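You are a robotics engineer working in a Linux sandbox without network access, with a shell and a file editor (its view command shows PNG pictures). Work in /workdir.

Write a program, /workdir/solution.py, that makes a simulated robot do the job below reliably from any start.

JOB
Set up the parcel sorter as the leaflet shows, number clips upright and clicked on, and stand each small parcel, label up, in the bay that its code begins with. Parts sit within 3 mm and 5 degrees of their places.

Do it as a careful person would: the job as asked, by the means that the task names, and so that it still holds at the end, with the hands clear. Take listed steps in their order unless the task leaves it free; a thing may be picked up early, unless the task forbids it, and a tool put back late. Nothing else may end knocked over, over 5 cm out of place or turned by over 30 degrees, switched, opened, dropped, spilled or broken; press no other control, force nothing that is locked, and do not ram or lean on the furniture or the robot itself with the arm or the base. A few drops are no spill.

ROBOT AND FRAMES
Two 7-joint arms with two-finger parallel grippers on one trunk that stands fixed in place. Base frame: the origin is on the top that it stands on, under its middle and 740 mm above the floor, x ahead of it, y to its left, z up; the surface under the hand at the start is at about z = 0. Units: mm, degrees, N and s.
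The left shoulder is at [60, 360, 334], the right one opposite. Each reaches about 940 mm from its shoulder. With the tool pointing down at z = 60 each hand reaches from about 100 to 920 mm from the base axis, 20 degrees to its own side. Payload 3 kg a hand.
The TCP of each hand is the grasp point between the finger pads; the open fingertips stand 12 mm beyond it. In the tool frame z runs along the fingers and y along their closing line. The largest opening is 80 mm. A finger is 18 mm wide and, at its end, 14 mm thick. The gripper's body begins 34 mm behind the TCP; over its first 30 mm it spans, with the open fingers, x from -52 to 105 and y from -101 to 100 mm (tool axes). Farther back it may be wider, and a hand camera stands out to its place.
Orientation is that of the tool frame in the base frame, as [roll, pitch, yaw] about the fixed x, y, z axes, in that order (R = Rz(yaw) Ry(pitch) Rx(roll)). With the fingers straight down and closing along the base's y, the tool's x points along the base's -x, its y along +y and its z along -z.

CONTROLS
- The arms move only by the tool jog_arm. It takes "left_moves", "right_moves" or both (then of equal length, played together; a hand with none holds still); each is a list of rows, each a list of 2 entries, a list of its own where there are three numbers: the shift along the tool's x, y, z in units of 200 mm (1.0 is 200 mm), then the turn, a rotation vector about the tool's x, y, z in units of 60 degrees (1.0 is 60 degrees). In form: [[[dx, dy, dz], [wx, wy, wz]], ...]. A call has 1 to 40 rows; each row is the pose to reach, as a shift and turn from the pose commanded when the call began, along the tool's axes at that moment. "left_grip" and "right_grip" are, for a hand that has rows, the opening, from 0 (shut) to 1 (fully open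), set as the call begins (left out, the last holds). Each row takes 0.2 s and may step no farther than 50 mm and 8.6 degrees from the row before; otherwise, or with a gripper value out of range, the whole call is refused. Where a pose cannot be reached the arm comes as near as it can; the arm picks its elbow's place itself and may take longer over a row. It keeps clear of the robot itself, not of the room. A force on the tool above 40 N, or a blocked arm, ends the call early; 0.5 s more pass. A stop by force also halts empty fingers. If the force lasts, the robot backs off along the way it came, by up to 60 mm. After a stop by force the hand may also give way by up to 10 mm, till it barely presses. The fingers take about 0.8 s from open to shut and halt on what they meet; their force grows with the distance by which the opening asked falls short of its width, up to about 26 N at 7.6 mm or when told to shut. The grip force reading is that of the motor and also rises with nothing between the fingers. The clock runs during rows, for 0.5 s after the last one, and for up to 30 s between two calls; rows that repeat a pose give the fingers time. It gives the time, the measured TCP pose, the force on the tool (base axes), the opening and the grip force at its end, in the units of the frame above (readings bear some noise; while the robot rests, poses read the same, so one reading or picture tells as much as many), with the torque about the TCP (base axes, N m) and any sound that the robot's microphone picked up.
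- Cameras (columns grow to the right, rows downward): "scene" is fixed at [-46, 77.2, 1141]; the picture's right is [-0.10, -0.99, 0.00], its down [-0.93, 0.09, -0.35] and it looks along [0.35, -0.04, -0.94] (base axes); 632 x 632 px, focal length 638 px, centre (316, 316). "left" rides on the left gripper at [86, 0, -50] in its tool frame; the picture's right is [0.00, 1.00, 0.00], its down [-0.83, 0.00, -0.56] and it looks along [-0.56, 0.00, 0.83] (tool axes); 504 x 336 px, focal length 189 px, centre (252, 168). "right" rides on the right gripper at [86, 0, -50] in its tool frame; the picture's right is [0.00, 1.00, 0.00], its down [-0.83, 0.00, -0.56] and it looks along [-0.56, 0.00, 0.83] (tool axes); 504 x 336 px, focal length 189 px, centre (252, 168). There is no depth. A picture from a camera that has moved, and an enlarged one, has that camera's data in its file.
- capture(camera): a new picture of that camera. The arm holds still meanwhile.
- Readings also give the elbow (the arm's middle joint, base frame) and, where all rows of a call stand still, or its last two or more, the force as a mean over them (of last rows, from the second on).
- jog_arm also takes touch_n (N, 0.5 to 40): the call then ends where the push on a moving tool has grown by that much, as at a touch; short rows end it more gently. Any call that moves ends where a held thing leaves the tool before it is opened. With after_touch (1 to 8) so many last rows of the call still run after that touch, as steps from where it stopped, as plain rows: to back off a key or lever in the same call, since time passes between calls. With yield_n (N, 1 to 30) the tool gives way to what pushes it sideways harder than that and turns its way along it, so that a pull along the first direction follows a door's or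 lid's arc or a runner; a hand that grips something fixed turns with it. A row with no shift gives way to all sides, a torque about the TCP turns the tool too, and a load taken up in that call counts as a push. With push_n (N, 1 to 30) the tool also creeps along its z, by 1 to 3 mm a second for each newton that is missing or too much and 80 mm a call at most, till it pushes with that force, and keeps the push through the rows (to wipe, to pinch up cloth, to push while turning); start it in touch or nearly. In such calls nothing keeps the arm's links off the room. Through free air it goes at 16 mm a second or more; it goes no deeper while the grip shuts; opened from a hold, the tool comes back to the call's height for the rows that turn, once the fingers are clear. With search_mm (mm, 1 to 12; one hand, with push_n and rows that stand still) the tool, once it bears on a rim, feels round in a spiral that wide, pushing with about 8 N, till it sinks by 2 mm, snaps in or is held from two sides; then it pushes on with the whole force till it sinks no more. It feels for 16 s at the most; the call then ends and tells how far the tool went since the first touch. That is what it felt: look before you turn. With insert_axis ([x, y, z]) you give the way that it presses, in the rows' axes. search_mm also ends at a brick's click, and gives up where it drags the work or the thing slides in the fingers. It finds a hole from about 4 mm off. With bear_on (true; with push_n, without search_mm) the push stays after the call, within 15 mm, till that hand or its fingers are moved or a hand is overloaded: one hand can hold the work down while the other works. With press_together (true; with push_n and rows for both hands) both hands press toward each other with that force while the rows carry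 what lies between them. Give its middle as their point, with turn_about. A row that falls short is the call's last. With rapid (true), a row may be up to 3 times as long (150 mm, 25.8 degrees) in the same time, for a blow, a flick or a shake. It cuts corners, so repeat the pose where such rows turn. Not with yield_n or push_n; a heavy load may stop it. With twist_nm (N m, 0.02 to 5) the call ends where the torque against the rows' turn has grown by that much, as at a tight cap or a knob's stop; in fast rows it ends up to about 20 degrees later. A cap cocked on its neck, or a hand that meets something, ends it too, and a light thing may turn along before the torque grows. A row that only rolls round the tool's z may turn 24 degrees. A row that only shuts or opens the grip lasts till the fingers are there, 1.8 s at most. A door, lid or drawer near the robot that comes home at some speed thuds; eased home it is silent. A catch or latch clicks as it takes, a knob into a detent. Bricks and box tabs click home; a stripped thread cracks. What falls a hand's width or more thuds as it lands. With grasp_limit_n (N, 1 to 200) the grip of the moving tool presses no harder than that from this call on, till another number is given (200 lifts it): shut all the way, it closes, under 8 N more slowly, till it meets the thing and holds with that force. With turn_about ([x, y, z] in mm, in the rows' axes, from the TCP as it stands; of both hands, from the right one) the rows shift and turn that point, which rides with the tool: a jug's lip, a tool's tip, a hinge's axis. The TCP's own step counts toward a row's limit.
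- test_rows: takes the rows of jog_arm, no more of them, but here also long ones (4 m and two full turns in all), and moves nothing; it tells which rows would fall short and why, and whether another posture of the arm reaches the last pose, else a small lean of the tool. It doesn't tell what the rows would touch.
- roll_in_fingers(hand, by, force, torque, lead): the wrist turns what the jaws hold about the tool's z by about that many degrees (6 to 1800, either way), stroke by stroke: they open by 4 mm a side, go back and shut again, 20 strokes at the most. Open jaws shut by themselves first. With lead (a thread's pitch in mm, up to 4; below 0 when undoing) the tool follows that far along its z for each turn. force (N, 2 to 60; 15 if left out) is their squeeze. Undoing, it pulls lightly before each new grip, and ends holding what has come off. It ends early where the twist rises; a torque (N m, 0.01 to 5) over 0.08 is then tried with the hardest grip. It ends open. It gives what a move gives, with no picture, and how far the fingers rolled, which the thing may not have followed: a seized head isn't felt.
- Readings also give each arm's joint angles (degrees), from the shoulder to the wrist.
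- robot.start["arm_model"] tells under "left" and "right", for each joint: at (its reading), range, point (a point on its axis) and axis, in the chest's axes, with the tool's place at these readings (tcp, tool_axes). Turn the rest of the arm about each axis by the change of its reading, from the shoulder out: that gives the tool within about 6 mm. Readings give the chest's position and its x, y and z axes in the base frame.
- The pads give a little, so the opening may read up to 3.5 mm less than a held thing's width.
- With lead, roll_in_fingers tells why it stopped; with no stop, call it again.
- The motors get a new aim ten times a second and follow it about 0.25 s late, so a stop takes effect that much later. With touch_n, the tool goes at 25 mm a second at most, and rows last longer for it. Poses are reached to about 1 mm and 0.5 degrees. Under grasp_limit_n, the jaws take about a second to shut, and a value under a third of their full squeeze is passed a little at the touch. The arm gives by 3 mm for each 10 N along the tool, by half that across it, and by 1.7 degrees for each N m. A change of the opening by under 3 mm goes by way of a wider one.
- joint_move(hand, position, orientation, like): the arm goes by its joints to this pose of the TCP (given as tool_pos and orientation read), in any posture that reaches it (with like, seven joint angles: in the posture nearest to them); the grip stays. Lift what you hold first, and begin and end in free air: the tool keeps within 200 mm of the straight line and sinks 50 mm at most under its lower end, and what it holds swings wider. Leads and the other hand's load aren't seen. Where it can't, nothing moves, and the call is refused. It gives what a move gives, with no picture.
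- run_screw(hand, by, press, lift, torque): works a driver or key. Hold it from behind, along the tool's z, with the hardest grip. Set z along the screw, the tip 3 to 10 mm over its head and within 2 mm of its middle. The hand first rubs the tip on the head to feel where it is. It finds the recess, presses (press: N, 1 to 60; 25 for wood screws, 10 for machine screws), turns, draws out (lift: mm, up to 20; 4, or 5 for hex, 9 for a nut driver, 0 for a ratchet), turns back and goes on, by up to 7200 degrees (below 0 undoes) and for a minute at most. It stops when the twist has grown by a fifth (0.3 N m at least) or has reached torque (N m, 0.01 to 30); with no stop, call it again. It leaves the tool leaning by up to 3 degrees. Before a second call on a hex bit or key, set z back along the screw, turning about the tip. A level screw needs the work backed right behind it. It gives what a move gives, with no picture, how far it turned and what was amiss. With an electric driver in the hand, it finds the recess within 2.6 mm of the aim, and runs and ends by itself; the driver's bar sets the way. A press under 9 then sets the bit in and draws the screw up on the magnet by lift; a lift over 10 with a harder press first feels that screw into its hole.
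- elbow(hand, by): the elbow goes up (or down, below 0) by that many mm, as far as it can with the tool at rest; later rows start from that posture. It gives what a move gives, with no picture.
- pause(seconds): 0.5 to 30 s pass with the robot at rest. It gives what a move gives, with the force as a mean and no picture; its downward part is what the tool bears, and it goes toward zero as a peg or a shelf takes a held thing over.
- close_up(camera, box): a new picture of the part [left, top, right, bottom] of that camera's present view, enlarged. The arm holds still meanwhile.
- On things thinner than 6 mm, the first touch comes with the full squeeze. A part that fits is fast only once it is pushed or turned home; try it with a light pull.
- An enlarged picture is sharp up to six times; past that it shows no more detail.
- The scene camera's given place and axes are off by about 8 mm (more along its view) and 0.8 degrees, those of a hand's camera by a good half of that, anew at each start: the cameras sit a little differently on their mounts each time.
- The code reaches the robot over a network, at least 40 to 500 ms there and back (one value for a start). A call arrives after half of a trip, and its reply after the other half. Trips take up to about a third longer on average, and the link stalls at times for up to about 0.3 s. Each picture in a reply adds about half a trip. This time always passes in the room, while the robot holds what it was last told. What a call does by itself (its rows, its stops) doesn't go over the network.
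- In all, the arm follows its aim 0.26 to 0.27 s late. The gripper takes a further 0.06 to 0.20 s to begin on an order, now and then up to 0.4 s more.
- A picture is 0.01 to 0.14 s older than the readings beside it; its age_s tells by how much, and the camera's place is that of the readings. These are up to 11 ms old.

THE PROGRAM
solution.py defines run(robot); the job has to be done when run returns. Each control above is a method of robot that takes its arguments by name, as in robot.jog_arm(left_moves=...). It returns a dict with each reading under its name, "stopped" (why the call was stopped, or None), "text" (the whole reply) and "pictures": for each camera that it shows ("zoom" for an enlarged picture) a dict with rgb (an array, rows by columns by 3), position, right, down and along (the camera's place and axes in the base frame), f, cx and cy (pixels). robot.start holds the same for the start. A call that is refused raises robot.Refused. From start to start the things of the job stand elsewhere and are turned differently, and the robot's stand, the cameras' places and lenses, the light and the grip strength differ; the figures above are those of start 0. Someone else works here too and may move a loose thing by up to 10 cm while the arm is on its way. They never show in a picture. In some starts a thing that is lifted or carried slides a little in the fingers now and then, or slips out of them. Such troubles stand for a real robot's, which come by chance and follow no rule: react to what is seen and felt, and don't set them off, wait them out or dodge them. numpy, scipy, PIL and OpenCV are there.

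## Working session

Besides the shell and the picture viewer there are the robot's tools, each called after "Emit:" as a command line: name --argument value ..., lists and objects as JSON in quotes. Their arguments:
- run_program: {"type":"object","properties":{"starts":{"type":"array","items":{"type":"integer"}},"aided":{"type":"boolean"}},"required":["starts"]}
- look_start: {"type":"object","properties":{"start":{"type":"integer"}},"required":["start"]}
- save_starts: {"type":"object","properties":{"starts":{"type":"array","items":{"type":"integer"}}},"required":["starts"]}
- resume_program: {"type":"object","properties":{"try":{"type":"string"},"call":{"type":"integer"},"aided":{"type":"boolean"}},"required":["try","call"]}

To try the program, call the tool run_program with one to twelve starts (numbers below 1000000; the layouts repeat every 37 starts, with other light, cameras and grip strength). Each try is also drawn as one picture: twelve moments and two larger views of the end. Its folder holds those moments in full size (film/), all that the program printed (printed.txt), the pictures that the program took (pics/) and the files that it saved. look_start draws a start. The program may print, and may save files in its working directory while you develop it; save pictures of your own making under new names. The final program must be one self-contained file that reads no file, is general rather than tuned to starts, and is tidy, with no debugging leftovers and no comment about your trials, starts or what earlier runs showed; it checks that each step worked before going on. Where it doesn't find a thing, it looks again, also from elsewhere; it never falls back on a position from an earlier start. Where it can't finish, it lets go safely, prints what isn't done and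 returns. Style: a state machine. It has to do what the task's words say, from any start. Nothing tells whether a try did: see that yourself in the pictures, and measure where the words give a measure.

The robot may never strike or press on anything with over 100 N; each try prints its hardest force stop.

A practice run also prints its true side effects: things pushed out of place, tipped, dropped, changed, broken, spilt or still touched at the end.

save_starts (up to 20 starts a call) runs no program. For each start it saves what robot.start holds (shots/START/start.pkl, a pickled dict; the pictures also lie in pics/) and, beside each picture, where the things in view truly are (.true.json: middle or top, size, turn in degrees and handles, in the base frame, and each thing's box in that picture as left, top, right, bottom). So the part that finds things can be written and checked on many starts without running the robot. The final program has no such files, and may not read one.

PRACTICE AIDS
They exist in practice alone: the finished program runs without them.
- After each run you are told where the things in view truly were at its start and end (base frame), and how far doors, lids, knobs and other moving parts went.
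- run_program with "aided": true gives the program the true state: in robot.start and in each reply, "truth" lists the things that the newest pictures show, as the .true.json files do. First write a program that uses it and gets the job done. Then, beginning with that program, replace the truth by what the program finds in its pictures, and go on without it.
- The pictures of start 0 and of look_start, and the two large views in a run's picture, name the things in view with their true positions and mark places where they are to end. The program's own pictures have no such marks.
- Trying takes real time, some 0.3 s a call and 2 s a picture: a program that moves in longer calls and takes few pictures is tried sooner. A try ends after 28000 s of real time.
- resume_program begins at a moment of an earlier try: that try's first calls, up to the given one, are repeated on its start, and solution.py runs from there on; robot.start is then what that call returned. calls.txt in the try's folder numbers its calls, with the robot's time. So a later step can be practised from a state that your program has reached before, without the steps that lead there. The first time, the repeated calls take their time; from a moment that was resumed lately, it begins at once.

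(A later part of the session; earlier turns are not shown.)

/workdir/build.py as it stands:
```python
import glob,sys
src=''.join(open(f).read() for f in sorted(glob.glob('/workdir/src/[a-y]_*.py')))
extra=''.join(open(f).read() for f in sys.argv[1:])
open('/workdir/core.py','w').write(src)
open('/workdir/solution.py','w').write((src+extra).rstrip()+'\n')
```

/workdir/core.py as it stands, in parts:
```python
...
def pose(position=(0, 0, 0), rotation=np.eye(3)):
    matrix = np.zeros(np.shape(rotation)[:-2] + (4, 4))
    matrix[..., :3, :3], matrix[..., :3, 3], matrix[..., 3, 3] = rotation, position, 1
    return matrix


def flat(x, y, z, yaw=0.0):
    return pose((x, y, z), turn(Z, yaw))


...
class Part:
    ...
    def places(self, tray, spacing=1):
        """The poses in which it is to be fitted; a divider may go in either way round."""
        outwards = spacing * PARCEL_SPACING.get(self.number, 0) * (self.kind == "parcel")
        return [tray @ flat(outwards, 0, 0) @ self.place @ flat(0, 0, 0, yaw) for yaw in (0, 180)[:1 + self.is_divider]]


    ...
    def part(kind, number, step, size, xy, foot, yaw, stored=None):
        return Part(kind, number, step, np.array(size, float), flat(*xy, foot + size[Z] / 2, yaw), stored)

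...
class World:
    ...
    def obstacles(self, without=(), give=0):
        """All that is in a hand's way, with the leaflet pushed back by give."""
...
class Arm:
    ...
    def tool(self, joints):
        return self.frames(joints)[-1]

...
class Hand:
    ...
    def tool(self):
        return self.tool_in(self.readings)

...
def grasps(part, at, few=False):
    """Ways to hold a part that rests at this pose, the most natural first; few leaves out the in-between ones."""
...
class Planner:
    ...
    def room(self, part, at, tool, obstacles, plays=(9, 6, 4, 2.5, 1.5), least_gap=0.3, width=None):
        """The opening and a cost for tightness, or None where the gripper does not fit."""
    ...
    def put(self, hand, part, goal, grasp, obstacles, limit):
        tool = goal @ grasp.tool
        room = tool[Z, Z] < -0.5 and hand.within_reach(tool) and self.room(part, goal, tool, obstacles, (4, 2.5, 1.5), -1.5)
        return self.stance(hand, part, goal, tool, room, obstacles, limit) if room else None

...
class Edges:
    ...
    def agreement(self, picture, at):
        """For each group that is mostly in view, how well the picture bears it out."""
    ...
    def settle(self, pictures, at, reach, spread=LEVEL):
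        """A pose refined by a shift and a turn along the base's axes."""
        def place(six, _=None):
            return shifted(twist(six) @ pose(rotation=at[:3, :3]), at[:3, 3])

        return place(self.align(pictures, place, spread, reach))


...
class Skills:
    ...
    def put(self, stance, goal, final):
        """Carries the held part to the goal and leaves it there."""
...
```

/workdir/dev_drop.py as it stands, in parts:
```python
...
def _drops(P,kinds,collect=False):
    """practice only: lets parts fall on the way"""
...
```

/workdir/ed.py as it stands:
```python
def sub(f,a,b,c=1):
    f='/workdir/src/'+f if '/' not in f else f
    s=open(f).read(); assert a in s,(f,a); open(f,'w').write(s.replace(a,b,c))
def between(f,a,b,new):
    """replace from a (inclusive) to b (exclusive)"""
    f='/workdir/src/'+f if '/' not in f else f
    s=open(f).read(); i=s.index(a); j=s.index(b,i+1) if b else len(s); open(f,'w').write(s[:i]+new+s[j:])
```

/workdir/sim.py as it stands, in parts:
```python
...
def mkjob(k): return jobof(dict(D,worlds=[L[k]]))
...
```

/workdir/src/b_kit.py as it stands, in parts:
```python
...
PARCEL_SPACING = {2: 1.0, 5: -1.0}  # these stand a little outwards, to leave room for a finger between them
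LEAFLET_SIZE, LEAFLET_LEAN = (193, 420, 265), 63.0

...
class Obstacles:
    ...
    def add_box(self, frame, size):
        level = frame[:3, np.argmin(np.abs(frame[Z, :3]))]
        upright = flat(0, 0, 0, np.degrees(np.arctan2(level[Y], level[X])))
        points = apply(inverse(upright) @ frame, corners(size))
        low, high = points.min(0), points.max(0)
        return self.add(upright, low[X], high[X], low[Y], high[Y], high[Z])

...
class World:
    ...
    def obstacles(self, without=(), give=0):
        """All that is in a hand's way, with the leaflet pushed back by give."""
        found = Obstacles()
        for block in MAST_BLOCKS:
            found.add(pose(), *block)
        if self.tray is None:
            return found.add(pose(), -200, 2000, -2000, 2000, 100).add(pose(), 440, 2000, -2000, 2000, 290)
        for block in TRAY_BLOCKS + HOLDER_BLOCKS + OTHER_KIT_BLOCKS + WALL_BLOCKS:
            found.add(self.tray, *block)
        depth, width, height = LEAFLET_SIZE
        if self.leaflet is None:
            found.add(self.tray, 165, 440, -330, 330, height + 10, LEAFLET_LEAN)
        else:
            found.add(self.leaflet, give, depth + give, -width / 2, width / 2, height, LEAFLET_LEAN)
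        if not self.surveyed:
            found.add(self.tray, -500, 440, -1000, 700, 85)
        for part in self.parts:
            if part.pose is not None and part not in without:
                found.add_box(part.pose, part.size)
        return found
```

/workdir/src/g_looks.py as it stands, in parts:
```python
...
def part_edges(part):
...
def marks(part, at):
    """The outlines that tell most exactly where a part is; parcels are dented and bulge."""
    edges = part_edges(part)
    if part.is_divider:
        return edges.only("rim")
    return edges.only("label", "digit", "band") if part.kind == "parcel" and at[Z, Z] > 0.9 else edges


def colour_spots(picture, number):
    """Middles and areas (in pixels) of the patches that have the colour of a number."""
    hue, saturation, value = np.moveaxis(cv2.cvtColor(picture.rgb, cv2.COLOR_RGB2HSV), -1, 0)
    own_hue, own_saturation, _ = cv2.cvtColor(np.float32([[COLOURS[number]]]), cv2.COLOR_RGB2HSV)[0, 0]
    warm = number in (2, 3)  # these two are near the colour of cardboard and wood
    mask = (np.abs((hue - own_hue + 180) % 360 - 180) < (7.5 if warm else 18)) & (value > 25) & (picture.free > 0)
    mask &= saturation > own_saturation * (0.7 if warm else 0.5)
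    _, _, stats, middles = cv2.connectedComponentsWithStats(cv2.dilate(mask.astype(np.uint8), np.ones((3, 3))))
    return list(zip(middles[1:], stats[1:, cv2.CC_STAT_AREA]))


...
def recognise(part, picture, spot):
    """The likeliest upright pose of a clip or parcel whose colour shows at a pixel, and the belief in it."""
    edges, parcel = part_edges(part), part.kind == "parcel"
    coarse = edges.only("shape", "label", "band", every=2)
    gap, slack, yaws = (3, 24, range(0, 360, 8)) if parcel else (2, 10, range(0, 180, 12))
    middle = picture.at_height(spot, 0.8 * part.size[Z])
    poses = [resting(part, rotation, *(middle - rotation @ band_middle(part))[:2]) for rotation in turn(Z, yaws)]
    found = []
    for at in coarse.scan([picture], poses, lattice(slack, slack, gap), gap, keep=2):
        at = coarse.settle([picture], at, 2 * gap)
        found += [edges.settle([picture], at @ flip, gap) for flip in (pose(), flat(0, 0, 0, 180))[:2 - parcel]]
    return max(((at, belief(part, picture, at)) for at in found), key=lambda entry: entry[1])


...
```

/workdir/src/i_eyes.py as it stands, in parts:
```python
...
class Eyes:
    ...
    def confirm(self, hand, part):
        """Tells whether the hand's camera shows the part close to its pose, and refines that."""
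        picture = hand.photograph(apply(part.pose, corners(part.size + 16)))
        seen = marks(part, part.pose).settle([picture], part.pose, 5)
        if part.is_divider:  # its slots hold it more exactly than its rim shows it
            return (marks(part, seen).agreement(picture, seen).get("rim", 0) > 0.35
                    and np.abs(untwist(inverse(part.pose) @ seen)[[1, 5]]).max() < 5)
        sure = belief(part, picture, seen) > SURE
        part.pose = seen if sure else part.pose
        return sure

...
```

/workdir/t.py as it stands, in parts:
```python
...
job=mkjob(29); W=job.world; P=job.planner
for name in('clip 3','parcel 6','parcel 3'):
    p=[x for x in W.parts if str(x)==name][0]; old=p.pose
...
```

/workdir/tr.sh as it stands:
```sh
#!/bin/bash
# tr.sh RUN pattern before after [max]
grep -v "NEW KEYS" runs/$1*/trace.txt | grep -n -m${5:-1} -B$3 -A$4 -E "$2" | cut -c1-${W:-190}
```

```bash
cd /workdir && cat > e.py <<'E'
from ed import *
f='g_looks.py'
sub(f,'''def colour_spots(picture, number):''','''def right_way_round(part, picture, at):
    """The pose, or for a clip half a turn from it, whichever its digit bears out better."""
    if part.kind != "clip" or at[Z, Z] < 0.9:
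        return at
    edges = part_edges(part)
    turned = edges.settle([picture], at @ flat(0, 0, 0, 180), 2)
    gain = edges.agreement(picture, turned).get("digit", 0) - edges.agreement(picture, at).get("digit", 1)
    return turned if gain > 0.03 else at


def colour_spots(picture, number):''')
sub(f,'''        at = coarse.settle([picture], at, 2 * gap)
        found += [edges.settle([picture], at @ flip, gap) for flip in (pose(), flat(0, 0, 0, 180))[:2 - parcel]]
''','''        at = edges.settle([picture], coarse.settle([picture], at, 2 * gap), gap)
        found.append(right_way_round(part, picture, at))
''')
sub('i_eyes.py','''        seen = marks(part, part.pose).settle([picture], part.pose, 5)
''','''        seen = right_way_round(part, picture, marks(part, part.pose).settle([picture], part.pose, 5))
''')
E
python e.py && python build.py && ./tr.sh 043_start207 "clip 6 does not go" 75 12 | cut -c1-170
```

```text
522-  #431 t655 jog_a l [ 184.3 -272.2   77.4] w 27.4 F [ 0.2 -0.2  0.5] M [-3  0 -1]    
523-  #432 t656 jog_a l [ 182.8 -272.1   74.6] w 27.4 F [-0.7 -0.5  0.8] M [ 2 -4  2] {'touch_n': 20}   
524-  #433 t658 jog_a l [ 183.9 -272.    71.2] w 27.4 F [ 1.2  0.  -0.2] M [ 0 -6  2] {'touch_n': 20}   
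525-  #434 t659 jog_a l [ 183.9 -272.2   68. ] w 27.4 F [ 2.9 -0.2  0.2] M [ 0 -5  0] {'touch_n': 20}   
526-  #435 t660 jog_a l [ 182.6 -271.8   77.4] w 27.4 F [-0.1  0.1 -0.5] M [0 0 1]    
527-  #436 pic68 close_up
528-held_pose left P[-5.3 -0.5 11.8][-155.8    0.9  -89. ] -> P[-5.9 -0.4 12.5][-155.2    0.7  -89.6] cpu0.0
529-  #437 t661 jog_a l [ 185.3 -271.8   84. ] w 27.4 F [-0.9 -0.3 -1. ] M [3 3 0]    
530-  #438 t662 jog_a l [ 185.3 -271.8   81.8] w 27.4 F [ 0.1  0.  -0.2] M [2 2 3]    
531-  #439 t664 jog_a l [ 185.3 -271.7   79.1] w 27.4 F [ 0.1  0.3 -0.2] M [0 3 0]    
532-  #440 t665 jog_a l [ 185.4 -272.    76.2] w 27.4 F [-0.2  0.3  0.3] M [0 1 1]    
533-  #441 t666 jog_a l [ 185.2 -272.    73.5] w 27.4 F [-1.3  0.4  2.1] M [0 2 3] {'touch_n': 20}   
534-  #442 t667 jog_a l [ 184.7 -271.5   70.1] w 27.4 F [-2.7  0.   0.9] M [0 3 0] {'touch_n': 20}   
535-  #443 t668 jog_a l [ 184.8 -271.7   67.7] w 27.4 F [-2.1 -1.3  0. ] M [-2  5 -1] {'touch_n': 20}   
536-  #444 t669 jog_a l [ 186.1 -271.3   77.9] w 27.4 F [-0.4  0.3  0. ] M [-3  0 -2]    
537-  #445 pic69 close_up
538-held_pose left P[-5.3 -0.5 11.8][-155.8    0.9  -89. ] -> P[-5.4 -0.6 12.3][-155.4    0.9  -89.3] cpu0.0
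539-  #446 t670 jog_a l [ 184.6 -270.7   86.3] w 27.4 F [-0.4 -0.9 -1. ] M [ 1 -4  1]    
540-  #447 t672 jog_a l [ 185.2 -270.9   84.3] w 27.4 F [ 0.6 -0.1  0.8] M [ 2 -2 -4]    
541-  #448 t673 jog_a l [ 184.  -270.8   81.8] w 27.4 F [-0.3 -0.8 -0.3] M [ 1  3 -3]    
542-  #449 t674 jog_a l [ 183.9 -270.7   78.2] w 27.4 F [-0.4  0.3  0.8] M [1 1 0]    
543-  #450 t675 jog_a l [ 184.9 -270.6   75.4] w 27.4 F [0.  0.2 0.4] M [-1  0  0] {'touch_n': 20}   
544-  #451 t676 jog_a l [ 185.2 -271.    73.7] w 27.4 F [-0.6 -1.3  2.4] M [-6  3  0] {'touch_n': 20}   
545-  #452 t678 jog_a l [ 184.6 -271.5   70. ] w 27.4 F [-1.  -4.3  1.2] M [-7  3 -3] {'touch_n': 20}   
546-  #453 t678 jog_a l [ 185.  -270.    78.2] w 27.4 F [ 0.2  0.5 -0.7] M [-4  1  3]    
547-  #454 pic70 close_up
548-held_pose left P[-5.3 -0.5 11.8][-155.8    0.9  -89. ] -> P[-5.  -0.6 12.1][-155.3    0.9  -89.4] cpu0.0
549-  #455 t680 jog_a l [ 184.1 -273.7   86.2] w 27.4 F [-0.2 -0.4  0.7] M [ 2 -3  1]    
550-  #456 t681 jog_a l [ 184.5 -273.8   83.5] w 27.4 F [-0.2  0.2  0. ] M [-1  0  5]    
551-  #457 t682 jog_a l [ 184.7 -273.6   80.5] w 27.4 F [-0.3  0.  -0.4] M [-2  3  4]    
552-  #458 t683 jog_a l [ 185.  -273.5   79.1] w 27.4 F [0.6 0.6 0.2] M [-1 -1  1]    
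553-  #459 t684 jog_a l [ 185.1 -273.9   75.8] w 27.4 F [-0.6  0.1 -1. ] M [ 0  5 -5] {'touch_n': 20}   
554-  #460 t686 jog_a l [ 185.5 -274.4   74.6] w 27.4 F [-0.7  0.4  4.4] M [6 2 0] {'touch_n': 20}   
555-  #461 t687 jog_a l [ 185.7 -274.8   74.4] w 27.4 F [-1.4  1.4 12.5] M [14  7 -1] {'touch_n': 20}   
556-  #462 t688 jog_a l [ 185.6 -272.8   77.5] w 27.4 F [0.6 0.4 0.2] M [1 0 1]    
557-  #463 pic71 close_up
558-held_pose left P[-5.3 -0.5 11.8][-155.8    0.9  -89. ] -> P[-5.5 -0.2 12.1][-155.6    0.9  -89.3] cpu0.0
559-  #464 t689 jog_a l [ 182.7 -271.3   86.5] w 27.4 F [-0.2 -0.3 -0.1] M [-5  2 -2]    
560-  #465 t690 jog_a l [ 182.2 -271.5   84.7] w 27.4 F [-0.4  0.  -0.1] M [-1 -4  3]    
561-  #466 t692 jog_a l [ 182.5 -271.6   81.3] w 27.4 F [0.2 0.1 0.1] M [1 1 2]    
562-  #467 t693 jog_a l [ 182.7 -271.8   79. ] w 27.4 F [ 0.4 -0.2  0. ] M [-1  1  1]    
563-  #468 t694 jog_a l [ 182.6 -271.5   76.2] w 27.4 F [ 0.1 -0.8  0.5] M [4 1 1] {'touch_n': 20}   
564-  #469 t695 jog_a l [ 182.8 -272.4   73.9] w 27.4 F [2.4 0.2 2.5] M [-5 -6  1] {'touch_n': 20}   
565-  #470 t697 jog_a l [ 183.7 -272.4   70. ] w 27.4 F [3.2 0.2 1.6] M [ 6 -3 -2] {'touch_n': 20}   
566-  #471 t698 jog_a l [ 182.1 -272.1   78.7] w 27.4 F [0.4 0.  0.4] M [ 3  0 -1]    
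567-  #472 pic72 close_up
568-held_pose left P[-5.3 -0.5 11.8][-155.8    0.9  -89. ] -> P[-5.6 -0.4 12.2][-155.2    0.8  -89.7] cpu0.0
569-  #473 t699 jog_a l [ 187.6 -272.2   84.5] w 27.4 F [-1.4 -0.4  0.5] M [ 4  0 -4]    
570-  #474 t700 jog_a l [ 188.3 -272.1   82.2] w 27.4 F [-1.1  0.6 -0.4] M [-1  1 -2]    
571-  #475 t701 jog_a l [ 187.2 -272.1   79.7] w 27.4 F [ 0.2  0.  -0.5] M [0 0 1]    
572-  #476 t703 jog_a l [ 186.9 -272.8   77. ] w 27.4 F [0.2 0.5 0.2] M [-1 -4  1]    
573-  #477 t704 jog_a l [ 187.9 -272.8   74.8] w 27.4 F [0.  0.1 0.8] M [ 0 -2 -3] {'touch_n': 20}   
574-  #478 t705 jog_a l [ 188.1 -272.9   74.5] w 27.4 F [0.  1.1 9.1] M [0 7 4] {'touch_n': 20}   
575-  #479 t706 jog_a l [ 188.4 -273.3   74.5] w 27.4 F [-0.4  1.2 12.5] M [ 6  8 -1] {'touch_n': 20}   
576-  #480 t707 jog_a l [ 187.8 -271.6   76.6] w 27.4 F [-0.4  0.5  0.2] M [ 0 -2  2]    
577-  #481 pic73 close_up
578-held_pose left P[-5.3 -0.5 11.8][-155.8    0.9  -89. ] -> P[-5.6 -0.4 11.8][-155.7    0.9  -89.2] cpu0.0
579-  #482 t708 jog_a l [ 185.7 -272.1   86.4] w 27.4 F [ 0.6 -0.4 -0.9] M [2 2 4]    
580-  #483 t710 jog_a l [ 185.7 -272.4   83.5] w 27.4 F [-0.1  0.3 -0.2] M [ 3  2 -1]    
581-  #484 t711 jog_a l [ 185.5 -272.2   80.8] w 27.4 F [ 1.  -0.2  0.5] M [-2  1  1]    
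582-  #485 t712 jog_a l [ 185.7 -271.    78.7] w 27.4 F [-0.4  0.1 -0.3] M [ 2 -1 -2]    
583-  #486 t713 jog_a l [ 185.6 -272.1   75.4] w 27.4 F [-0.8  0.6 -0.8] M [ 0  1 -2] {'touch_n': 20}   
584-  #487 t714 jog_a l [ 185.  -272.    73.7] w 27.4 F [-0.7 -0.2  2.1] M [0 6 0] {'touch_n': 20}   
585-  #488 t716 jog_a l [ 184.8 -271.8   68.7] w 27.4 F [-2.4 -0.7  0.6] M [ 0  4 -1] {'touch_n': 20}   
586-  #489 t716 jog_a l [ 186.  -271.4   78.1] w 27.4 F [ 0.4 -0.2 -0.3] M [ 1 -4  2]    
587-  #490 pic74 close_up
588-held_pose left P[-5.3 -0.5 11.8][-155.8    0.9  -89. ] -> P[-5.2 -0.5 12.4][-155.5    0.9  -89.2] cpu0.0
589-  #491 t718 jog_a l [ 184.4 -271.2   86.4] w 27.4 F [0.2 0.4 0.6] M [-1 -3  2]    
590-  #492 t719 jog_a l [ 184.1 -271.5   84.6] w 27.4 F [-0.6 -0.2 -0.4] M [0 3 1]    
591-  #493 t720 jog_a l [ 184.2 -271.4   82.6] w 27.4 F [-0.3 -0.2  0.6] M [-4  1 -2]    
592-  #494 t722 jog_a l [ 184.1 -271.3   79.7] w 27.4 F [1.  0.  0.5] M [-2 -2  1]    
593-  #495 t723 jog_a l [ 183.9 -272.3   76.8] w 27.4 F [ 0.7  0.4 -0.2] M [ 4 -3  0] {'touch_n': 20}   
594-  #496 t724 jog_a l [ 184.8 -272.2   73.7] w 27.4 F [ 0.2 -0.3 -0.1] M [3 1 0] {'touch_n': 20}   
595-  #497 t725 jog_a l [ 184.5 -271.7   69.9] w 27.4 F [0.7 1.  0.1] M [2 6 1] {'touch_n': 20}   
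596-  #498 t726 jog_a l [ 184.3 -271.7   78.8] w 27.4 F [-1.  -0.3 -0.4] M [-1  0 -2]    
597:put SETBACK clip 6 does not go into its place
598-PRINT Setback: clip 6 does not go into its place.
599-WINDING None [-97. -45.  -2. 135.  -2.  90.   2.] [-15. -45.   0. 135.   0.  90.   0.] cpu5.0
600-  #499 t732 joint l [ 183.7 -271.7  123.7] w 27.4 F [-0.5  0.4  0.3] M [-2 -2 -3]    [ 41  43  38 100  -2  52  73]
601-  #500 t734 joint l [571.4 278.5 337.7] w 27.4 F [0.5 0.7 0.1] M [-3 -1  1]    [ -5  -1  14 117  -1  71  36]
602-  #501 t737 joint l [213.2 625.6 491.2] w 27.4 F [ 0.4 -0.3 -0.8] M [ 1 -4  0]    [-60 -45   0 135   0  90   0]
603-  #502 t740 joint r [ 357. -439.  491.] w 80.1 F [0.4 1.2 0.5] M [-1  0  0]    [-15 -45   0 135   0  90   1]
604-  #503 t744 joint l [495.6 207.5 491.4] w 27.4 F [ 0.4 -0.4  0. ] M [-2  0  0]    [ 33 -10  -4 106 -21  98 -55]
605-  #504 t746 joint l [495.  207.4 106.2] w 27.4 F [-1.1  0.   0.3] M [1 0 2]    [ 30  16  -5 135 -28  47 -36]
606-  #505 pic75 close_up
607-held_pose left P[-5.3 -0.5 11.8][-155.8    0.9  -89. ] -> P[-4.9 -0.7 12.2][-155.8    0.7  -89.1] cpu0.0
608-  #506 t747 jog_a l [495.  207.3 106.4] w 27.4 F [-0.4 -0.4 -0.1] M [2 1 5]    
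609-  #507 t751 jog_a l [495.4 207.1  27.7] w 27.4 F [-0.7 -0.7  0.2] M [-2  0 -2] {'touch_n': 3}   
```

```bash
cd /workdir && ./tr.sh 043_start190 "parcel 5 does not sit" 28 3 | cut -c1-190
```

```text
851-  #701 t1220 jog_a l [ 269.6 -338.2   74.4] w 50.6 F [0.6 3.  4.4] M [ 12  12 -12]    
852-  #702 t1221 jog_a l [ 268.9 -338.3   81.7] w 50.6 F [-0.2  1.5 -1.3] M [0 0 1]    
853-  #703 pic105 close_up
854-held_pose left P[-7.1  0.  28.5][180.    0.6 179.8] -> P[-8.1  0.7 28.3][-180.     1.5  179.8] cpu0.0
855-  #704 t1223 jog_a l [ 274.6 -335.3   82.1] w 50.6 F [-0.9 -0.4 -0.9] M [-1 -2  3]    
856-  #705 t1224 jog_a l [ 274.7 -335.4   74.5] w 50.6 F [0.2 0.2 0.1] M [2 8 2] {'touch_n': 3} stopped in row 3 (left hand): the force on the tool changed by as much as was asked; the comma
857-  #706 t1225 jog_a l [ 269.3 -335.1   74.7] w 50.6 F [-0.9 -0.5  0.3] M [ 5  4 -2]    
858-  #707 t1227 jog_a l [ 269.6 -335.1   74.7] w 50.6 F [0.1 0.2 0.1] M [0 1 0] {'touch_n': 3} stopped in row 2 (left hand): the force on the tool changed by as much as was asked; the comma
859-  #708 t1228 jog_a l [ 269.6 -335.3   74.6] w 50.6 F [0.8 1.3 3.7] M [ 6 13 -5]    
860-  #709 t1229 jog_a l [ 269.3 -334.5   81.4] w 50.6 F [ 0.5  0.1 -0.4] M [-2  2  0]    
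861-  #710 pic106 close_up
862-held_pose left P[-7.1  0.  28.5][180.    0.6 179.8] -> P[-9.4  0.7 28.2][179.9   2.6 179.8] cpu0.0
863-  #711 t1230 jog_a l [ 275.  -340.5   82.7] w 50.6 F [-0.6 -0.4 -1. ] M [-3 -4  0]    
864-  #712 t1232 jog_a l [ 274.  -341.    68.7] w 50.6 F [ 0.4  0.3 -0.7] M [3 2 1] {'touch_n': 3}   
865-  #713 t1233 jog_a l [ 270.3 -341.2   69.4] w 50.6 F [ 0.   0.  -0.4] M [3 3 0]    
866-  #714 t1234 jog_a l [ 270.3 -341.2   67.4] w 50.6 F [-0.6  0.1 -0.2] M [ 1 -2  0]    
867-  #715 t1236 jog_a l [ 270.4 -341.1   64.3] w 50.6 F [-1.   0.6 -1. ] M [3 3 0]    
868-  #716 t1237 jog_a l [ 270.1 -341.    64.1] w 50.6 F [0.4 0.5 3.7] M [10 -1  3]    
869-  #717 t1238 jog_a l [ 269.9 -340.9   64.2] w 50.6 F [ 1.2 -0.7  1.7] M [ 9  2 -4]    
870-  #718 t1240 jog_a l [ 269.7 -341.    61.8] w 54.6 F [ 0.3  0.5 -0.3] M [1 0 0] {'left_grip': 0.6825}   
871-  #719 t1241 jog_a l [ 276.2 -340.9   62.3] w 54.3 F [-2.4 -0.2  3. ] M [-1 -8 -3]    
872-  #720 t1242 jog_a l [ 274.5 -340.    61.3] w 54.6 F [ 0.4 -0.7 -0.1] M [ 2 -5  2]    
873-  #721 t1243 jog_a l [ 274.6 -341.4   65.3] w 54.6 F [-0.6  0.4 -0.1] M [ 2 -1 -2]    
874-  #722 t1246 jog_a l [ 274.  -340.3  154.6] w 54.6 F [1.  0.  0.1] M [-1  1  1]    
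875-  #723 t1247 jog_a l [ 274.  -340.3  154.5] w 79.5 F [0.2 1.  0.3] M [ 0 -2  2] {'left_grip': 1.0}   
876-put  P[ 274.4 -345.4   34.8][ -0.   0. -90.] True -> None cpu0.3
877-  #724 pic107 close_up
878-confirm left parcel 5 -> True cpu0.0
879:PRINT Setback: parcel 5 does not sit as it should.
880-plan parcel 5 -> T(parcel 5 left grasp P[ 0.   0.  31.5][180.   0. 180.] cost 25.2 pick 12.5 open 54 put 0.1 open 59 goal P[520. -20.  29.][  0.   0. -45.]) cpu15.5
881-  #725 t1264 joint l [ 275.1 -349.4  158.5] w 79.5 F [ 0.6 -0.2  0.2] M [-1 -3 -1]    [ 44  55  44  74 -39  66   1]
882-  #726 pic108 close_up
```

```bash
cd /workdir && sed -n '485,524p;609,650p' runs/043_start207/trace.txt | cut -c1-170; echo; sed -n '818,851p' runs/043_start190/trace.txt | cut -c1-170
```

```text
put  P[ 183.8 -167.1   52. ][ -0.  -0. -90.] True -> None cpu0.1
  #403 pic63 close_up
confirm left clip 5 -> True cpu0.0
plan clip 6 -> T(clip 6 left grasp P[ 0.  0. 12.][180. -25. -90.] cost 7.4 pick 3.6 open 46 put 3.2 open 36 goal P[ 183.8 -272.1   52. ][ -0.  -0. -90.]) cpu0.7
  #404 t616 joint l [ 182.7 -166.5  146.3] w 79.9 F [ 0.1 -0.1 -0.5] M [-2  3 -3]    [ 76  15   1 129  -1  36  77]
  #405 t619 joint l [494.8 207.3 146. ] w 79.9 F [ 0.6 -1.1  0.2] M [ 3 -2 -1]    [ 29  10  -3 135 -26  52 -39]
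  #406 t620 joint l [495.4 207.1 106. ] w 79.9 F [-0.3  0.8 -0.8] M [ 1 -3  2]    [ 29  16  -4 135 -28  47 -36]
  #407 pic64 close_up
confirm left clip 6 -> True cpu0.0
  #408 t622 jog_a l [495.3 207.2 106.1] w 46.1 F [-0.8  0.3 -0.4] M [ 0 -1  1] {'left_grip': 0.575}   
  #409 t626 jog_a l [495.3 207.1  25.1] w 46.1 F [ 0.4 -0.2  0.8] M [2 1 1] {'touch_n': 5}   
  #410 t627 jog_a l [495.5 207.3  22.7] w 46.1 F [-0.5 -0.1 -0.3] M [ 5 -1  1] {'touch_n': 5}   
  #411 t628 jog_a l [495.4 207.3  22.5] w 27.4 F [ 1.3  0.3 -0.5] M [-1  2 -1] {'left_grip': 0.0}   
  #412 pic65 close_up
held_pose left P[-4.9  0.  11.5][-155.    0.  -90.] -> P[-5.3 -0.5 11.8][-155.8    0.9  -89. ] cpu0.0
  #413 t631 jog_a l [494.6 207.1 106.3] w 27.4 F [-0.9 -0.1  0.3] M [-2 -1  2]    
take T(clip 6 left grasp P[ 0.  0. 12.][180. -25. -90.] cost 7.4 pick 3.6 open 46 put 3.2 open 36 goal P[ 183.8 -272.1   52. ][ -0.  -0. -90.]) -> None cpu0.1
  #414 t634 joint r [   6.3 -662.5  491.3] w 80.1 F [-0.5  0.5 -0.6] M [-3 -3 -2]    [-97 -45  -2 135  -2  90   2]
WINDING 3 [ 30.  16.  -5. 135. -28.  46. -37.] [ 39.  46.  40. 100.  -5.  51.  75.] cpu0.2
  #415 t636 joint l [461.5  82.9 179.5] w 27.4 F [ 0.3 -0.1 -1. ] M [ 3  2 -1]    [ 21   5  18 138 -35  42 -40]
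  #416 t639 joint l [ 183.3 -272.   109.2] w 27.4 F [-0.5 -0.6 -0.2] M [ 1 -1  3]    [ 39  46  40 100  -6  51  75]
  #417 pic66 close_up
held_pose left P[-5.3 -0.5 11.8][-155.8    0.9  -89. ] -> P[-6.3 -0.5 12.3][-155.     0.6  -90.2] cpu0.0
  #418 t640 jog_a l [ 183.8 -272.1  109. ] w 27.4 F [-0.2  0.2  0. ] M [ 0  3 -3]    
  #419 t642 jog_a l [ 184.2 -271.6   80. ] w 27.4 F [0.6 0.2 0.2] M [-1  2 -1] {'touch_n': 3}   
  #420 t644 jog_a l [ 184.3 -271.3   77.7] w 27.4 F [ 0.2  0.  -0.1] M [-2 -2  0]    
  #421 t645 jog_a l [ 184.3 -271.8   74.3] w 27.4 F [ 0.5 -0.9  0.2] M [ 2 -4  0]    
  #422 t646 jog_a l [ 184.2 -271.7   72.4] w 27.4 F [-0.3 -0.2 -0.2] M [ 0 -1 -2]    
  #423 t647 jog_a l [ 184.1 -271.7   68.9] w 27.4 F [-0.5 -0.6 -0.1] M [2 0 0] {'touch_n': 20}   
  #424 t648 jog_a l [ 184.1 -271.5   67.9] w 27.4 F [ 0.  -0.6 -0.2] M [-1  1  0] {'touch_n': 20}   
  #425 t650 jog_a l [ 184.1 -271.5   68. ] w 27.4 F [ 0.8 -0.4  0. ] M [0 1 3] {'touch_n': 20}   
  #426 t650 jog_a l [ 184.4 -271.9   77.4] w 27.4 F [-0.1 -0.3  0. ] M [1 1 1]    
  #427 pic67 close_up
held_pose left P[-5.3 -0.5 11.8][-155.8    0.9  -89. ] -> P[-5.8 -0.1 12.4][-155.1    0.7  -89.6] cpu0.0
  #428 t652 jog_a l [ 182.8 -272.    85.2] w 27.4 F [ 1.   0.6 -0.7] M [-4 -1  3]    
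  #429 t653 jog_a l [ 183.1 -272.1   82.8] w 27.4 F [ 0.2 -0.3  0.1] M [-3 -3 -2]    
  #430 t654 jog_a l [ 183.9 -271.7   80.2] w 27.4 F [0.9 0.2 0.3] M [-2  2  1]    
  #431 t655 jog_a l [ 184.3 -272.2   77.4] w 27.4 F [ 0.2 -0.2  0.5] M [-3  0 -1]    
  #432 t656 jog_a l [ 182.8 -272.1   74.6] w 27.4 F [-0.7 -0.5  0.8] M [ 2 -4  2] {'touch_n': 20}   
  #433 t658 jog_a l [ 183.9 -272.    71.2] w 27.4 F [ 1.2  0.  -0.2] M [ 0 -6  2] {'touch_n': 20}   
  #507 t751 jog_a l [495.4 207.1  27.7] w 27.4 F [-0.7 -0.7  0.2] M [-2  0 -2] {'touch_n': 3}   
  #508 t752 jog_a l [495.4 207.2  25.4] w 27.4 F [ 0.2 -0.1 -0.4] M [ 1 -3  2]    
  #509 t753 jog_a l [495.5 207.2  22.8] w 27.4 F [-0.3  0.8 -0.4] M [ 0  4 -1]    
  #510 t754 jog_a l [495.6 207.1  22.5] w 27.4 F [-1.3  1.2  5.8] M [-3  3  2]    
  #511 t755 jog_a l [495.5 207.   22.5] w 27.4 F [-0.1  0.3  5.6] M [-1  2  1]    
  #512 t757 jog_a l [495.5 206.9  22.5] w 46.3 F [-0.3  0.4 -0.4] M [0 1 0] {'left_grip': 0.575}   
  #513 t758 jog_a l [495.4 206.9  24. ] w 46.3 F [0.3 0.6 0.1] M [-1  2  0]    
  #514 t760 jog_a l [496.2 207.2 103.9] w 46.3 F [ 0.3 -0.3  0.4] M [ 0  1 -4]    
  #515 t761 jog_a l [496.1 207.2 103.9] w 79.9 F [ 0.3 -0.1  0.2] M [-1 -1  1] {'left_grip': 1.0}   
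put  P[495.2 207.7  10. ][  -0.     0.  -174.7] -> None cpu5.2
  #516 t764 joint l [516.8 217.2 335.9] w 79.9 F [ 1.2  0.2 -0.7] M [-1  1  0]    [ 58   1 -43 115   5  85  13]
  #517 pic76 close_up
confirm left clip 6 -> True cpu0.0
measure  -> None cpu0.1
plan clip 6 -> T(clip 6 left grasp P[ 0.  0. 12.][180.  15.  90.] cost 8.2 pick 4.2 open 46 put 2.8 open 36 goal P[ 183.8 -272.1   52. ][ -0.  -0. -90.]) cpu0.7
  #518 t768 joint l [495.5 206.9 106.3] w 79.9 F [-0.4  0.3 -0.5] M [-5 -1  1]    [ 90  30 -63 139  24  37 103]
  #519 pic77 close_up
confirm left clip 6 -> True cpu0.0
  #520 t769 jog_a l [495.4 207.  106.2] w 46.0 F [ 0.  -0.6  0.6] M [ 0 -2  0] {'left_grip': 0.575}   
  #521 t773 jog_a l [494.9 206.8  24.7] w 46.0 F [-0.2 -0.6  0.4] M [-2 -1  1] {'touch_n': 5}   
  #522 t774 jog_a l [496.  206.9  21.4] w 46.0 F [ 0.  -0.1  0.1] M [ 2  2 -1] {'touch_n': 5}   
  #523 t776 jog_a l [496.  206.9  21.5] w 27.5 F [-1.1 -0.4 -0.7] M [-2 -4 -2] {'left_grip': 0.0}   
  #524 pic78 close_up
held_pose left P[ 2.8  0.  11.2][-165.1    0.    90. ] -> P[ 2.7  0.  11.5][-164.6    0.    90.1] cpu0.0
  #525 t778 jog_a l [496.  207.1 105.5] w 27.5 F [-0.3  0.2  0.6] M [ 2 -1  1]    
take T(clip 6 left grasp P[ 0.  0. 12.][180.  15.  90.] cost 8.2 pick 4.2 open 46 put 2.8 open 36 goal P[ 183.8 -272.1   52. ][ -0.  -0. -90.]) -> None cpu0.1
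  #526 t781 joint r [   6.3 -661.8  491.2] w 80.1 F [-0.9 -0.5  0. ] M [-1  0  0]    [-97 -45  -2 135  -1  90   2]
WINDING 5 [ 89.  30. -62. 139.  23.  37. 104.] [ 40.  44.  41. 102. -17.  48. -95.] cpu0.4
  #527 t783 joint l [396.1 174.2 116.4] w 27.5 F [-0.1 -0.6  0.7] M [ 0 -3 -1]    [110  12 -77 152  19  37  90]
  #528 t787 joint l [415.9 -95.2 132.9] w 27.5 F [ 0.2 -0.2  0.1] M [-2 -1  1]    [ 54  28  -1 108  -5  60 -24]
  #529 t788 joint l [ 241.5 -253.   140. ] w 27.5 F [-0.3 -0.1  0.5] M [ 3  1 -2]    [ 60  30  15 106 -12  45 -50]
  #530 t790 joint l [ 184.2 -272.   109.2] w 27.5 F [-0.3 -0.2 -0.3] M [2 1 1]    [ 39  44  41 102 -18  48 -95]
  #531 pic79 close_up
held_pose left P[ 2.7  0.  11.5][-164.6    0.    90.1] -> P[ 3.4 -0.5 11.3][-164.7   -0.6   90.2] cpu0.0
  #532 t791 jog_a l [ 184.1 -272.   109.1] w 27.5 F [0.  0.5 0.1] M [-3 -1  0]    
  #533 t793 jog_a l [ 183.2 -272.2   78.7] w 27.5 F [0.2 0.4 0. ] M [ 3 -2  0] {'touch_n': 3}   
  #534 t795 jog_a l [ 183.3 -272.2   76.2] w 27.5 F [ 1.  -0.5  0.5] M [-1 -1  1]    
  #535 t796 jog_a l [ 183.5 -272.1   73.2] w 27.5 F [ 0.3 -0.1  0.7] M [-1 -1  1]    
  #536 t797 jog_a l [ 183.9 -272.1   70.9] w 27.5 F [1.1 1.4 0.4] M [ 0 -1  0]    
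  #537 t798 jog_a l [ 184.1 -272.1   68.3] w 27.5 F [0.7 0.5 0. ] M [-1 -3  1] {'touch_n': 20}   
  #538 t800 jog_a l [ 184.1 -272.1   64.6] w 27.5 F [ 0.3 -0.3  1.2] M [ 0 -1  0] {'touch_n': 20}   
  #539 t801 jog_a l [ 184.1 -272.    63.4] w 27.5 F [-0.1  3.4  7.4] M [ 8 -2 -1] {'touch_n': 20}  snap 

  #672 t1188 jog_a l [ 271.1 -338.    74.6] w 50.6 F [0.8 0.8 1.1] M [ 3  4 -2] {'touch_n': 3} stopped in row 2 (left hand): the force on the tool changed by as much as w
  #673 t1190 jog_a l [ 271.1 -338.1   74.4] w 50.6 F [0.2 1.2 4.3] M [ 6 14 -5]    
  #674 t1191 jog_a l [ 270.4 -337.5   82.4] w 50.6 F [ 0.  -0.4 -0.6] M [ 1  0 -1]    
  #675 pic101 close_up
held_pose left P[-7.1  0.  28.5][180.    0.6 179.8] -> P[-7.8  0.4 27.9][-180.     1.1  179.9] cpu0.0
  #676 t1192 jog_a l [ 274.1 -336.5   83.1] w 50.6 F [-1.1 -0.7 -1.5] M [-1 -1 -2]    
  #677 t1194 jog_a l [ 273.9 -335.9   74.4] w 50.6 F [1.6 0.8 0.8] M [ 3  5 -2] {'touch_n': 3} stopped in row 3 (left hand): the force on the tool changed by as much as w
  #678 t1195 jog_a l [ 269.9 -336.8   74.7] w 50.6 F [ 1.6 -0.2  0.6] M [-2  4  1]    
  #679 t1196 jog_a l [ 269.8 -336.8   74.6] w 50.6 F [ 0.3 -0.1  0.8] M [ 0  3 -4] {'touch_n': 3} stopped in row 2 (left hand): the force on the tool changed by as much a
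  #680 t1197 jog_a l [ 269.8 -337.    74.5] w 50.6 F [0.7 3.  4.6] M [ 8 19 -8]    
  #681 t1198 jog_a l [ 270.2 -336.3   81.1] w 50.6 F [-0.5  0.1 -0.9] M [-1 -4 -3]    
  #682 pic102 close_up
held_pose left P[-7.1  0.  28.5][180.    0.6 179.8] -> P[-5.9  0.4 27.4][-179.9   -0.6  179.6] cpu0.0
  #683 t1200 jog_a l [ 274.3 -339.6   82.4] w 50.6 F [ 0.  -0.5 -1. ] M [-1 -1 -2]    
  #684 t1202 jog_a l [ 274.2 -339.5   74.7] w 50.6 F [ 0.  -0.2  1.2] M [2 5 1] {'touch_n': 3} stopped in row 3 (left hand): the force on the tool changed by as much as w
  #685 t1202 jog_a l [ 270.7 -339.3   75. ] w 50.6 F [ 0.2 -0.3 -0.7] M [-1 -2  2]    
  #686 t1204 jog_a l [ 270.6 -339.4   74.5] w 50.6 F [ 0.3  0.  -0.1] M [ 0  4 -1] {'touch_n': 3} stopped in row 2 (left hand): the force on the tool changed by as much a
  #687 t1205 jog_a l [ 270.7 -339.4   74.4] w 50.6 F [-0.3  2.3  3.4] M [ 7 12 -5]    
  #688 t1206 jog_a l [ 269.7 -339.8   81.6] w 50.6 F [-0.7  0.  -0.3] M [-4 -2  1]    
  #689 pic103 close_up
held_pose left P[-7.1  0.  28.5][180.    0.6 179.8] -> P[-7.7  1.  28.1][180.    1.3 179.8] cpu0.0
  #690 t1208 jog_a l [ 276.3 -338.7   82.1] w 50.6 F [ 0.  -0.6 -0.3] M [ 2 -3 -3]    
  #691 t1209 jog_a l [ 275.8 -338.5   74.6] w 50.6 F [-0.4 -0.4  1.1] M [ 5  6 -1] {'touch_n': 3} stopped in row 3 (left hand): the force on the tool changed by as much a
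  #692 t1210 jog_a l [ 271.1 -338.6   74.3] w 50.6 F [-0.2 -0.5  0.4] M [-2  1 -1]    
  #693 t1211 jog_a l [ 271.4 -338.5   74.3] w 50.6 F [-0.5 -0.2  0. ] M [3 1 0] {'touch_n': 3} stopped in row 2 (left hand): the force on the tool changed by as much as w
  #694 t1213 jog_a l [ 271.6 -338.2   74.2] w 50.6 F [-0.3  1.7  3.8] M [ 3 16 -5]    
  #695 t1214 jog_a l [ 272.6 -337.8   81.3] w 50.6 F [ 0.5 -0.4 -0.2] M [-2 -1 -4]    
  #696 pic104 close_up
held_pose left P[-7.1  0.  28.5][180.    0.6 179.8] -> P[-6.   0.4 28.4][-179.8   -0.5  179.7] cpu0.0
  #697 t1215 jog_a l [ 273.8 -338.    80.9] w 50.6 F [ 0.7 -0.8 -0.8] M [-1 -1  2]    
  #698 t1217 jog_a l [ 273.4 -338.6   74.5] w 50.6 F [ 0.4 -0.3  0.3] M [2 7 3] {'touch_n': 3} stopped in row 3 (left hand): the force on the tool changed by as much as w
  #699 t1218 jog_a l [ 269.  -338.    74.7] w 50.6 F [-1.6  0.4  0.3] M [ 2  7 -1]    
  #700 t1219 jog_a l [ 269.6 -337.9   74.5] w 50.6 F [ 0.8 -0.4  0.7] M [5 5 2] {'touch_n': 3} stopped in row 2 (left hand): the force on the tool changed by as much as w
  #701 t1220 jog_a l [ 269.6 -338.2   74.4] w 50.6 F [0.6 3.  4.4] M [ 12  12 -12]    
```

```bash
cd /workdir && cat > t3.py <<'E'
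from sim import *
job=mkjob(5); W=job.world; P=job.planner
for p in W.parts:
    if str(p) not in('parcel 5','parcel 6'): p.pose=p.places(W.tray)[0]; p.done=True
for name in('parcel 5',):
  p=[x for x in W.parts if str(x)==name][0]; O=W.obstacles([p]); goal=p.places(W.tray)[0]; R=[]
  for g in grasps(p,goal):
    for h in P.hands:
        s=P.put(h,p,goal,g,O,20)
        if s: R.append((round(s.cost+g.cost,1),round(s.cost,1),h.name,g.tool[:3,3],Rotation.from_matrix(g.tool[:3,:3]).as_euler('xyz',degrees=True).round(),P.room(p,goal,goal@g.tool,O,(4,2.5,1.5),-1.5)))
  for r in sorted(R,key=lambda r:r[0])[:12]: print(*r)
E
python t3.py
```

```text
9.5 8.7 left [-6.  0. 29.] [180.   0. 180.] (np.float64(59.0), np.float64(5.6))
10.1 8.7 left [-6.   0.  31.5] [180.   0. 180.] (np.float64(59.0), np.float64(5.6))
10.2 9.7 left [-6.  0. 25.] [180.   0. 180.] (np.float64(54.0), np.float64(6.6))
11.4 9.0 left [ 0.   0.  31.5] [180.  15. 180.] (np.float64(56.0), np.float64(6.282176103615556))
11.5 8.9 left [-6.   0.  31.5] [180.  15. 180.] (np.float64(56.0), np.float64(6.282176103615556))
11.7 9.1 left [ 6.   0.  31.5] [180.  15. 180.] (np.float64(56.0), np.float64(6.282176103615556))
19.9 19.4 right [-6.  0. 25.] [180.   0. 180.] (np.float64(54.0), np.float64(6.6))
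20.1 14.9 right [30.   0.  31.5] [180. -15. 180.] (np.float64(56.0), np.float64(3.191600465981543))
20.2 17.8 right [ 0.   0.  31.5] [180.  15. 180.] (np.float64(56.0), np.float64(6.282176103615556))
20.4 17.8 right [-6.   0.  31.5] [180.  15. 180.] (np.float64(56.0), np.float64(6.282176103615556))
20.6 18.0 right [ 6.   0.  31.5] [180.  15. 180.] (np.float64(56.0), np.float64(6.282176103615556))
20.7 19.9 right [-6.  0. 29.] [180.   0. 180.] (np.float64(59.0), np.float64(5.6))
```

```bash
cd /workdir && cat > e.py <<'E'
from ed import *
sub('b_kit.py','''                found.add_box(part.pose, part.size)
''','''                found.add_box(part.pose, part.size + 2 * CLIP_BERTH * (part.kind == "clip" and part.done))
''')
sub('b_kit.py','''LEAFLET_SIZE,''','''CLIP_BERTH = 2.5  # extra room round a fitted clip, which a brushing finger would pull off
LEAFLET_SIZE,''')
E
python e.py && python build.py && python t3.py; cat > dev_d.py <<'E'
_drops(0.45,('clip','parcel'))
E
python build.py dev_drop.py dev_d.py dev_log.py
```

```text
11.4 9.0 left [ 0.   0.  31.5] [180.  15. 180.] (np.float64(56.0), np.float64(6.282176103615556))
11.7 9.1 left [ 6.   0.  31.5] [180.  15. 180.] (np.float64(56.0), np.float64(6.282176103615556))
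20.1 14.9 right [30.   0.  31.5] [180. -15. 180.] (np.float64(56.0), np.float64(3.191600465981543))
20.2 17.8 right [ 0.   0.  31.5] [180.  15. 180.] (np.float64(56.0), np.float64(6.282176103615556))
20.6 18.0 right [ 6.   0.  31.5] [180.  15. 180.] (np.float64(56.0), np.float64(6.282176103615556))
21.9 17.3 right [30.  0. 29.] [180. -15. 180.] (np.float64(54.0), np.float64(5.724999999999987))
22.5 16.3 right [30.   0.  31.5] [180. -25. 180.] (np.float64(56.0), np.float64(3.9647728833545046))
23.8 18.2 right [30.  0. 29.] [180. -25. 180.] (np.float64(54.0), np.float64(6.04999999999999))
24.2 19.9 right [30.  0. 25.] [180. -15. 180.] (np.float64(54.0), np.float64(8.436595366552323))
25.6 17.8 right [30.  0. 25.] [180. -45. 180.] (np.float64(54.0), np.float64(8.957350339443346))
```

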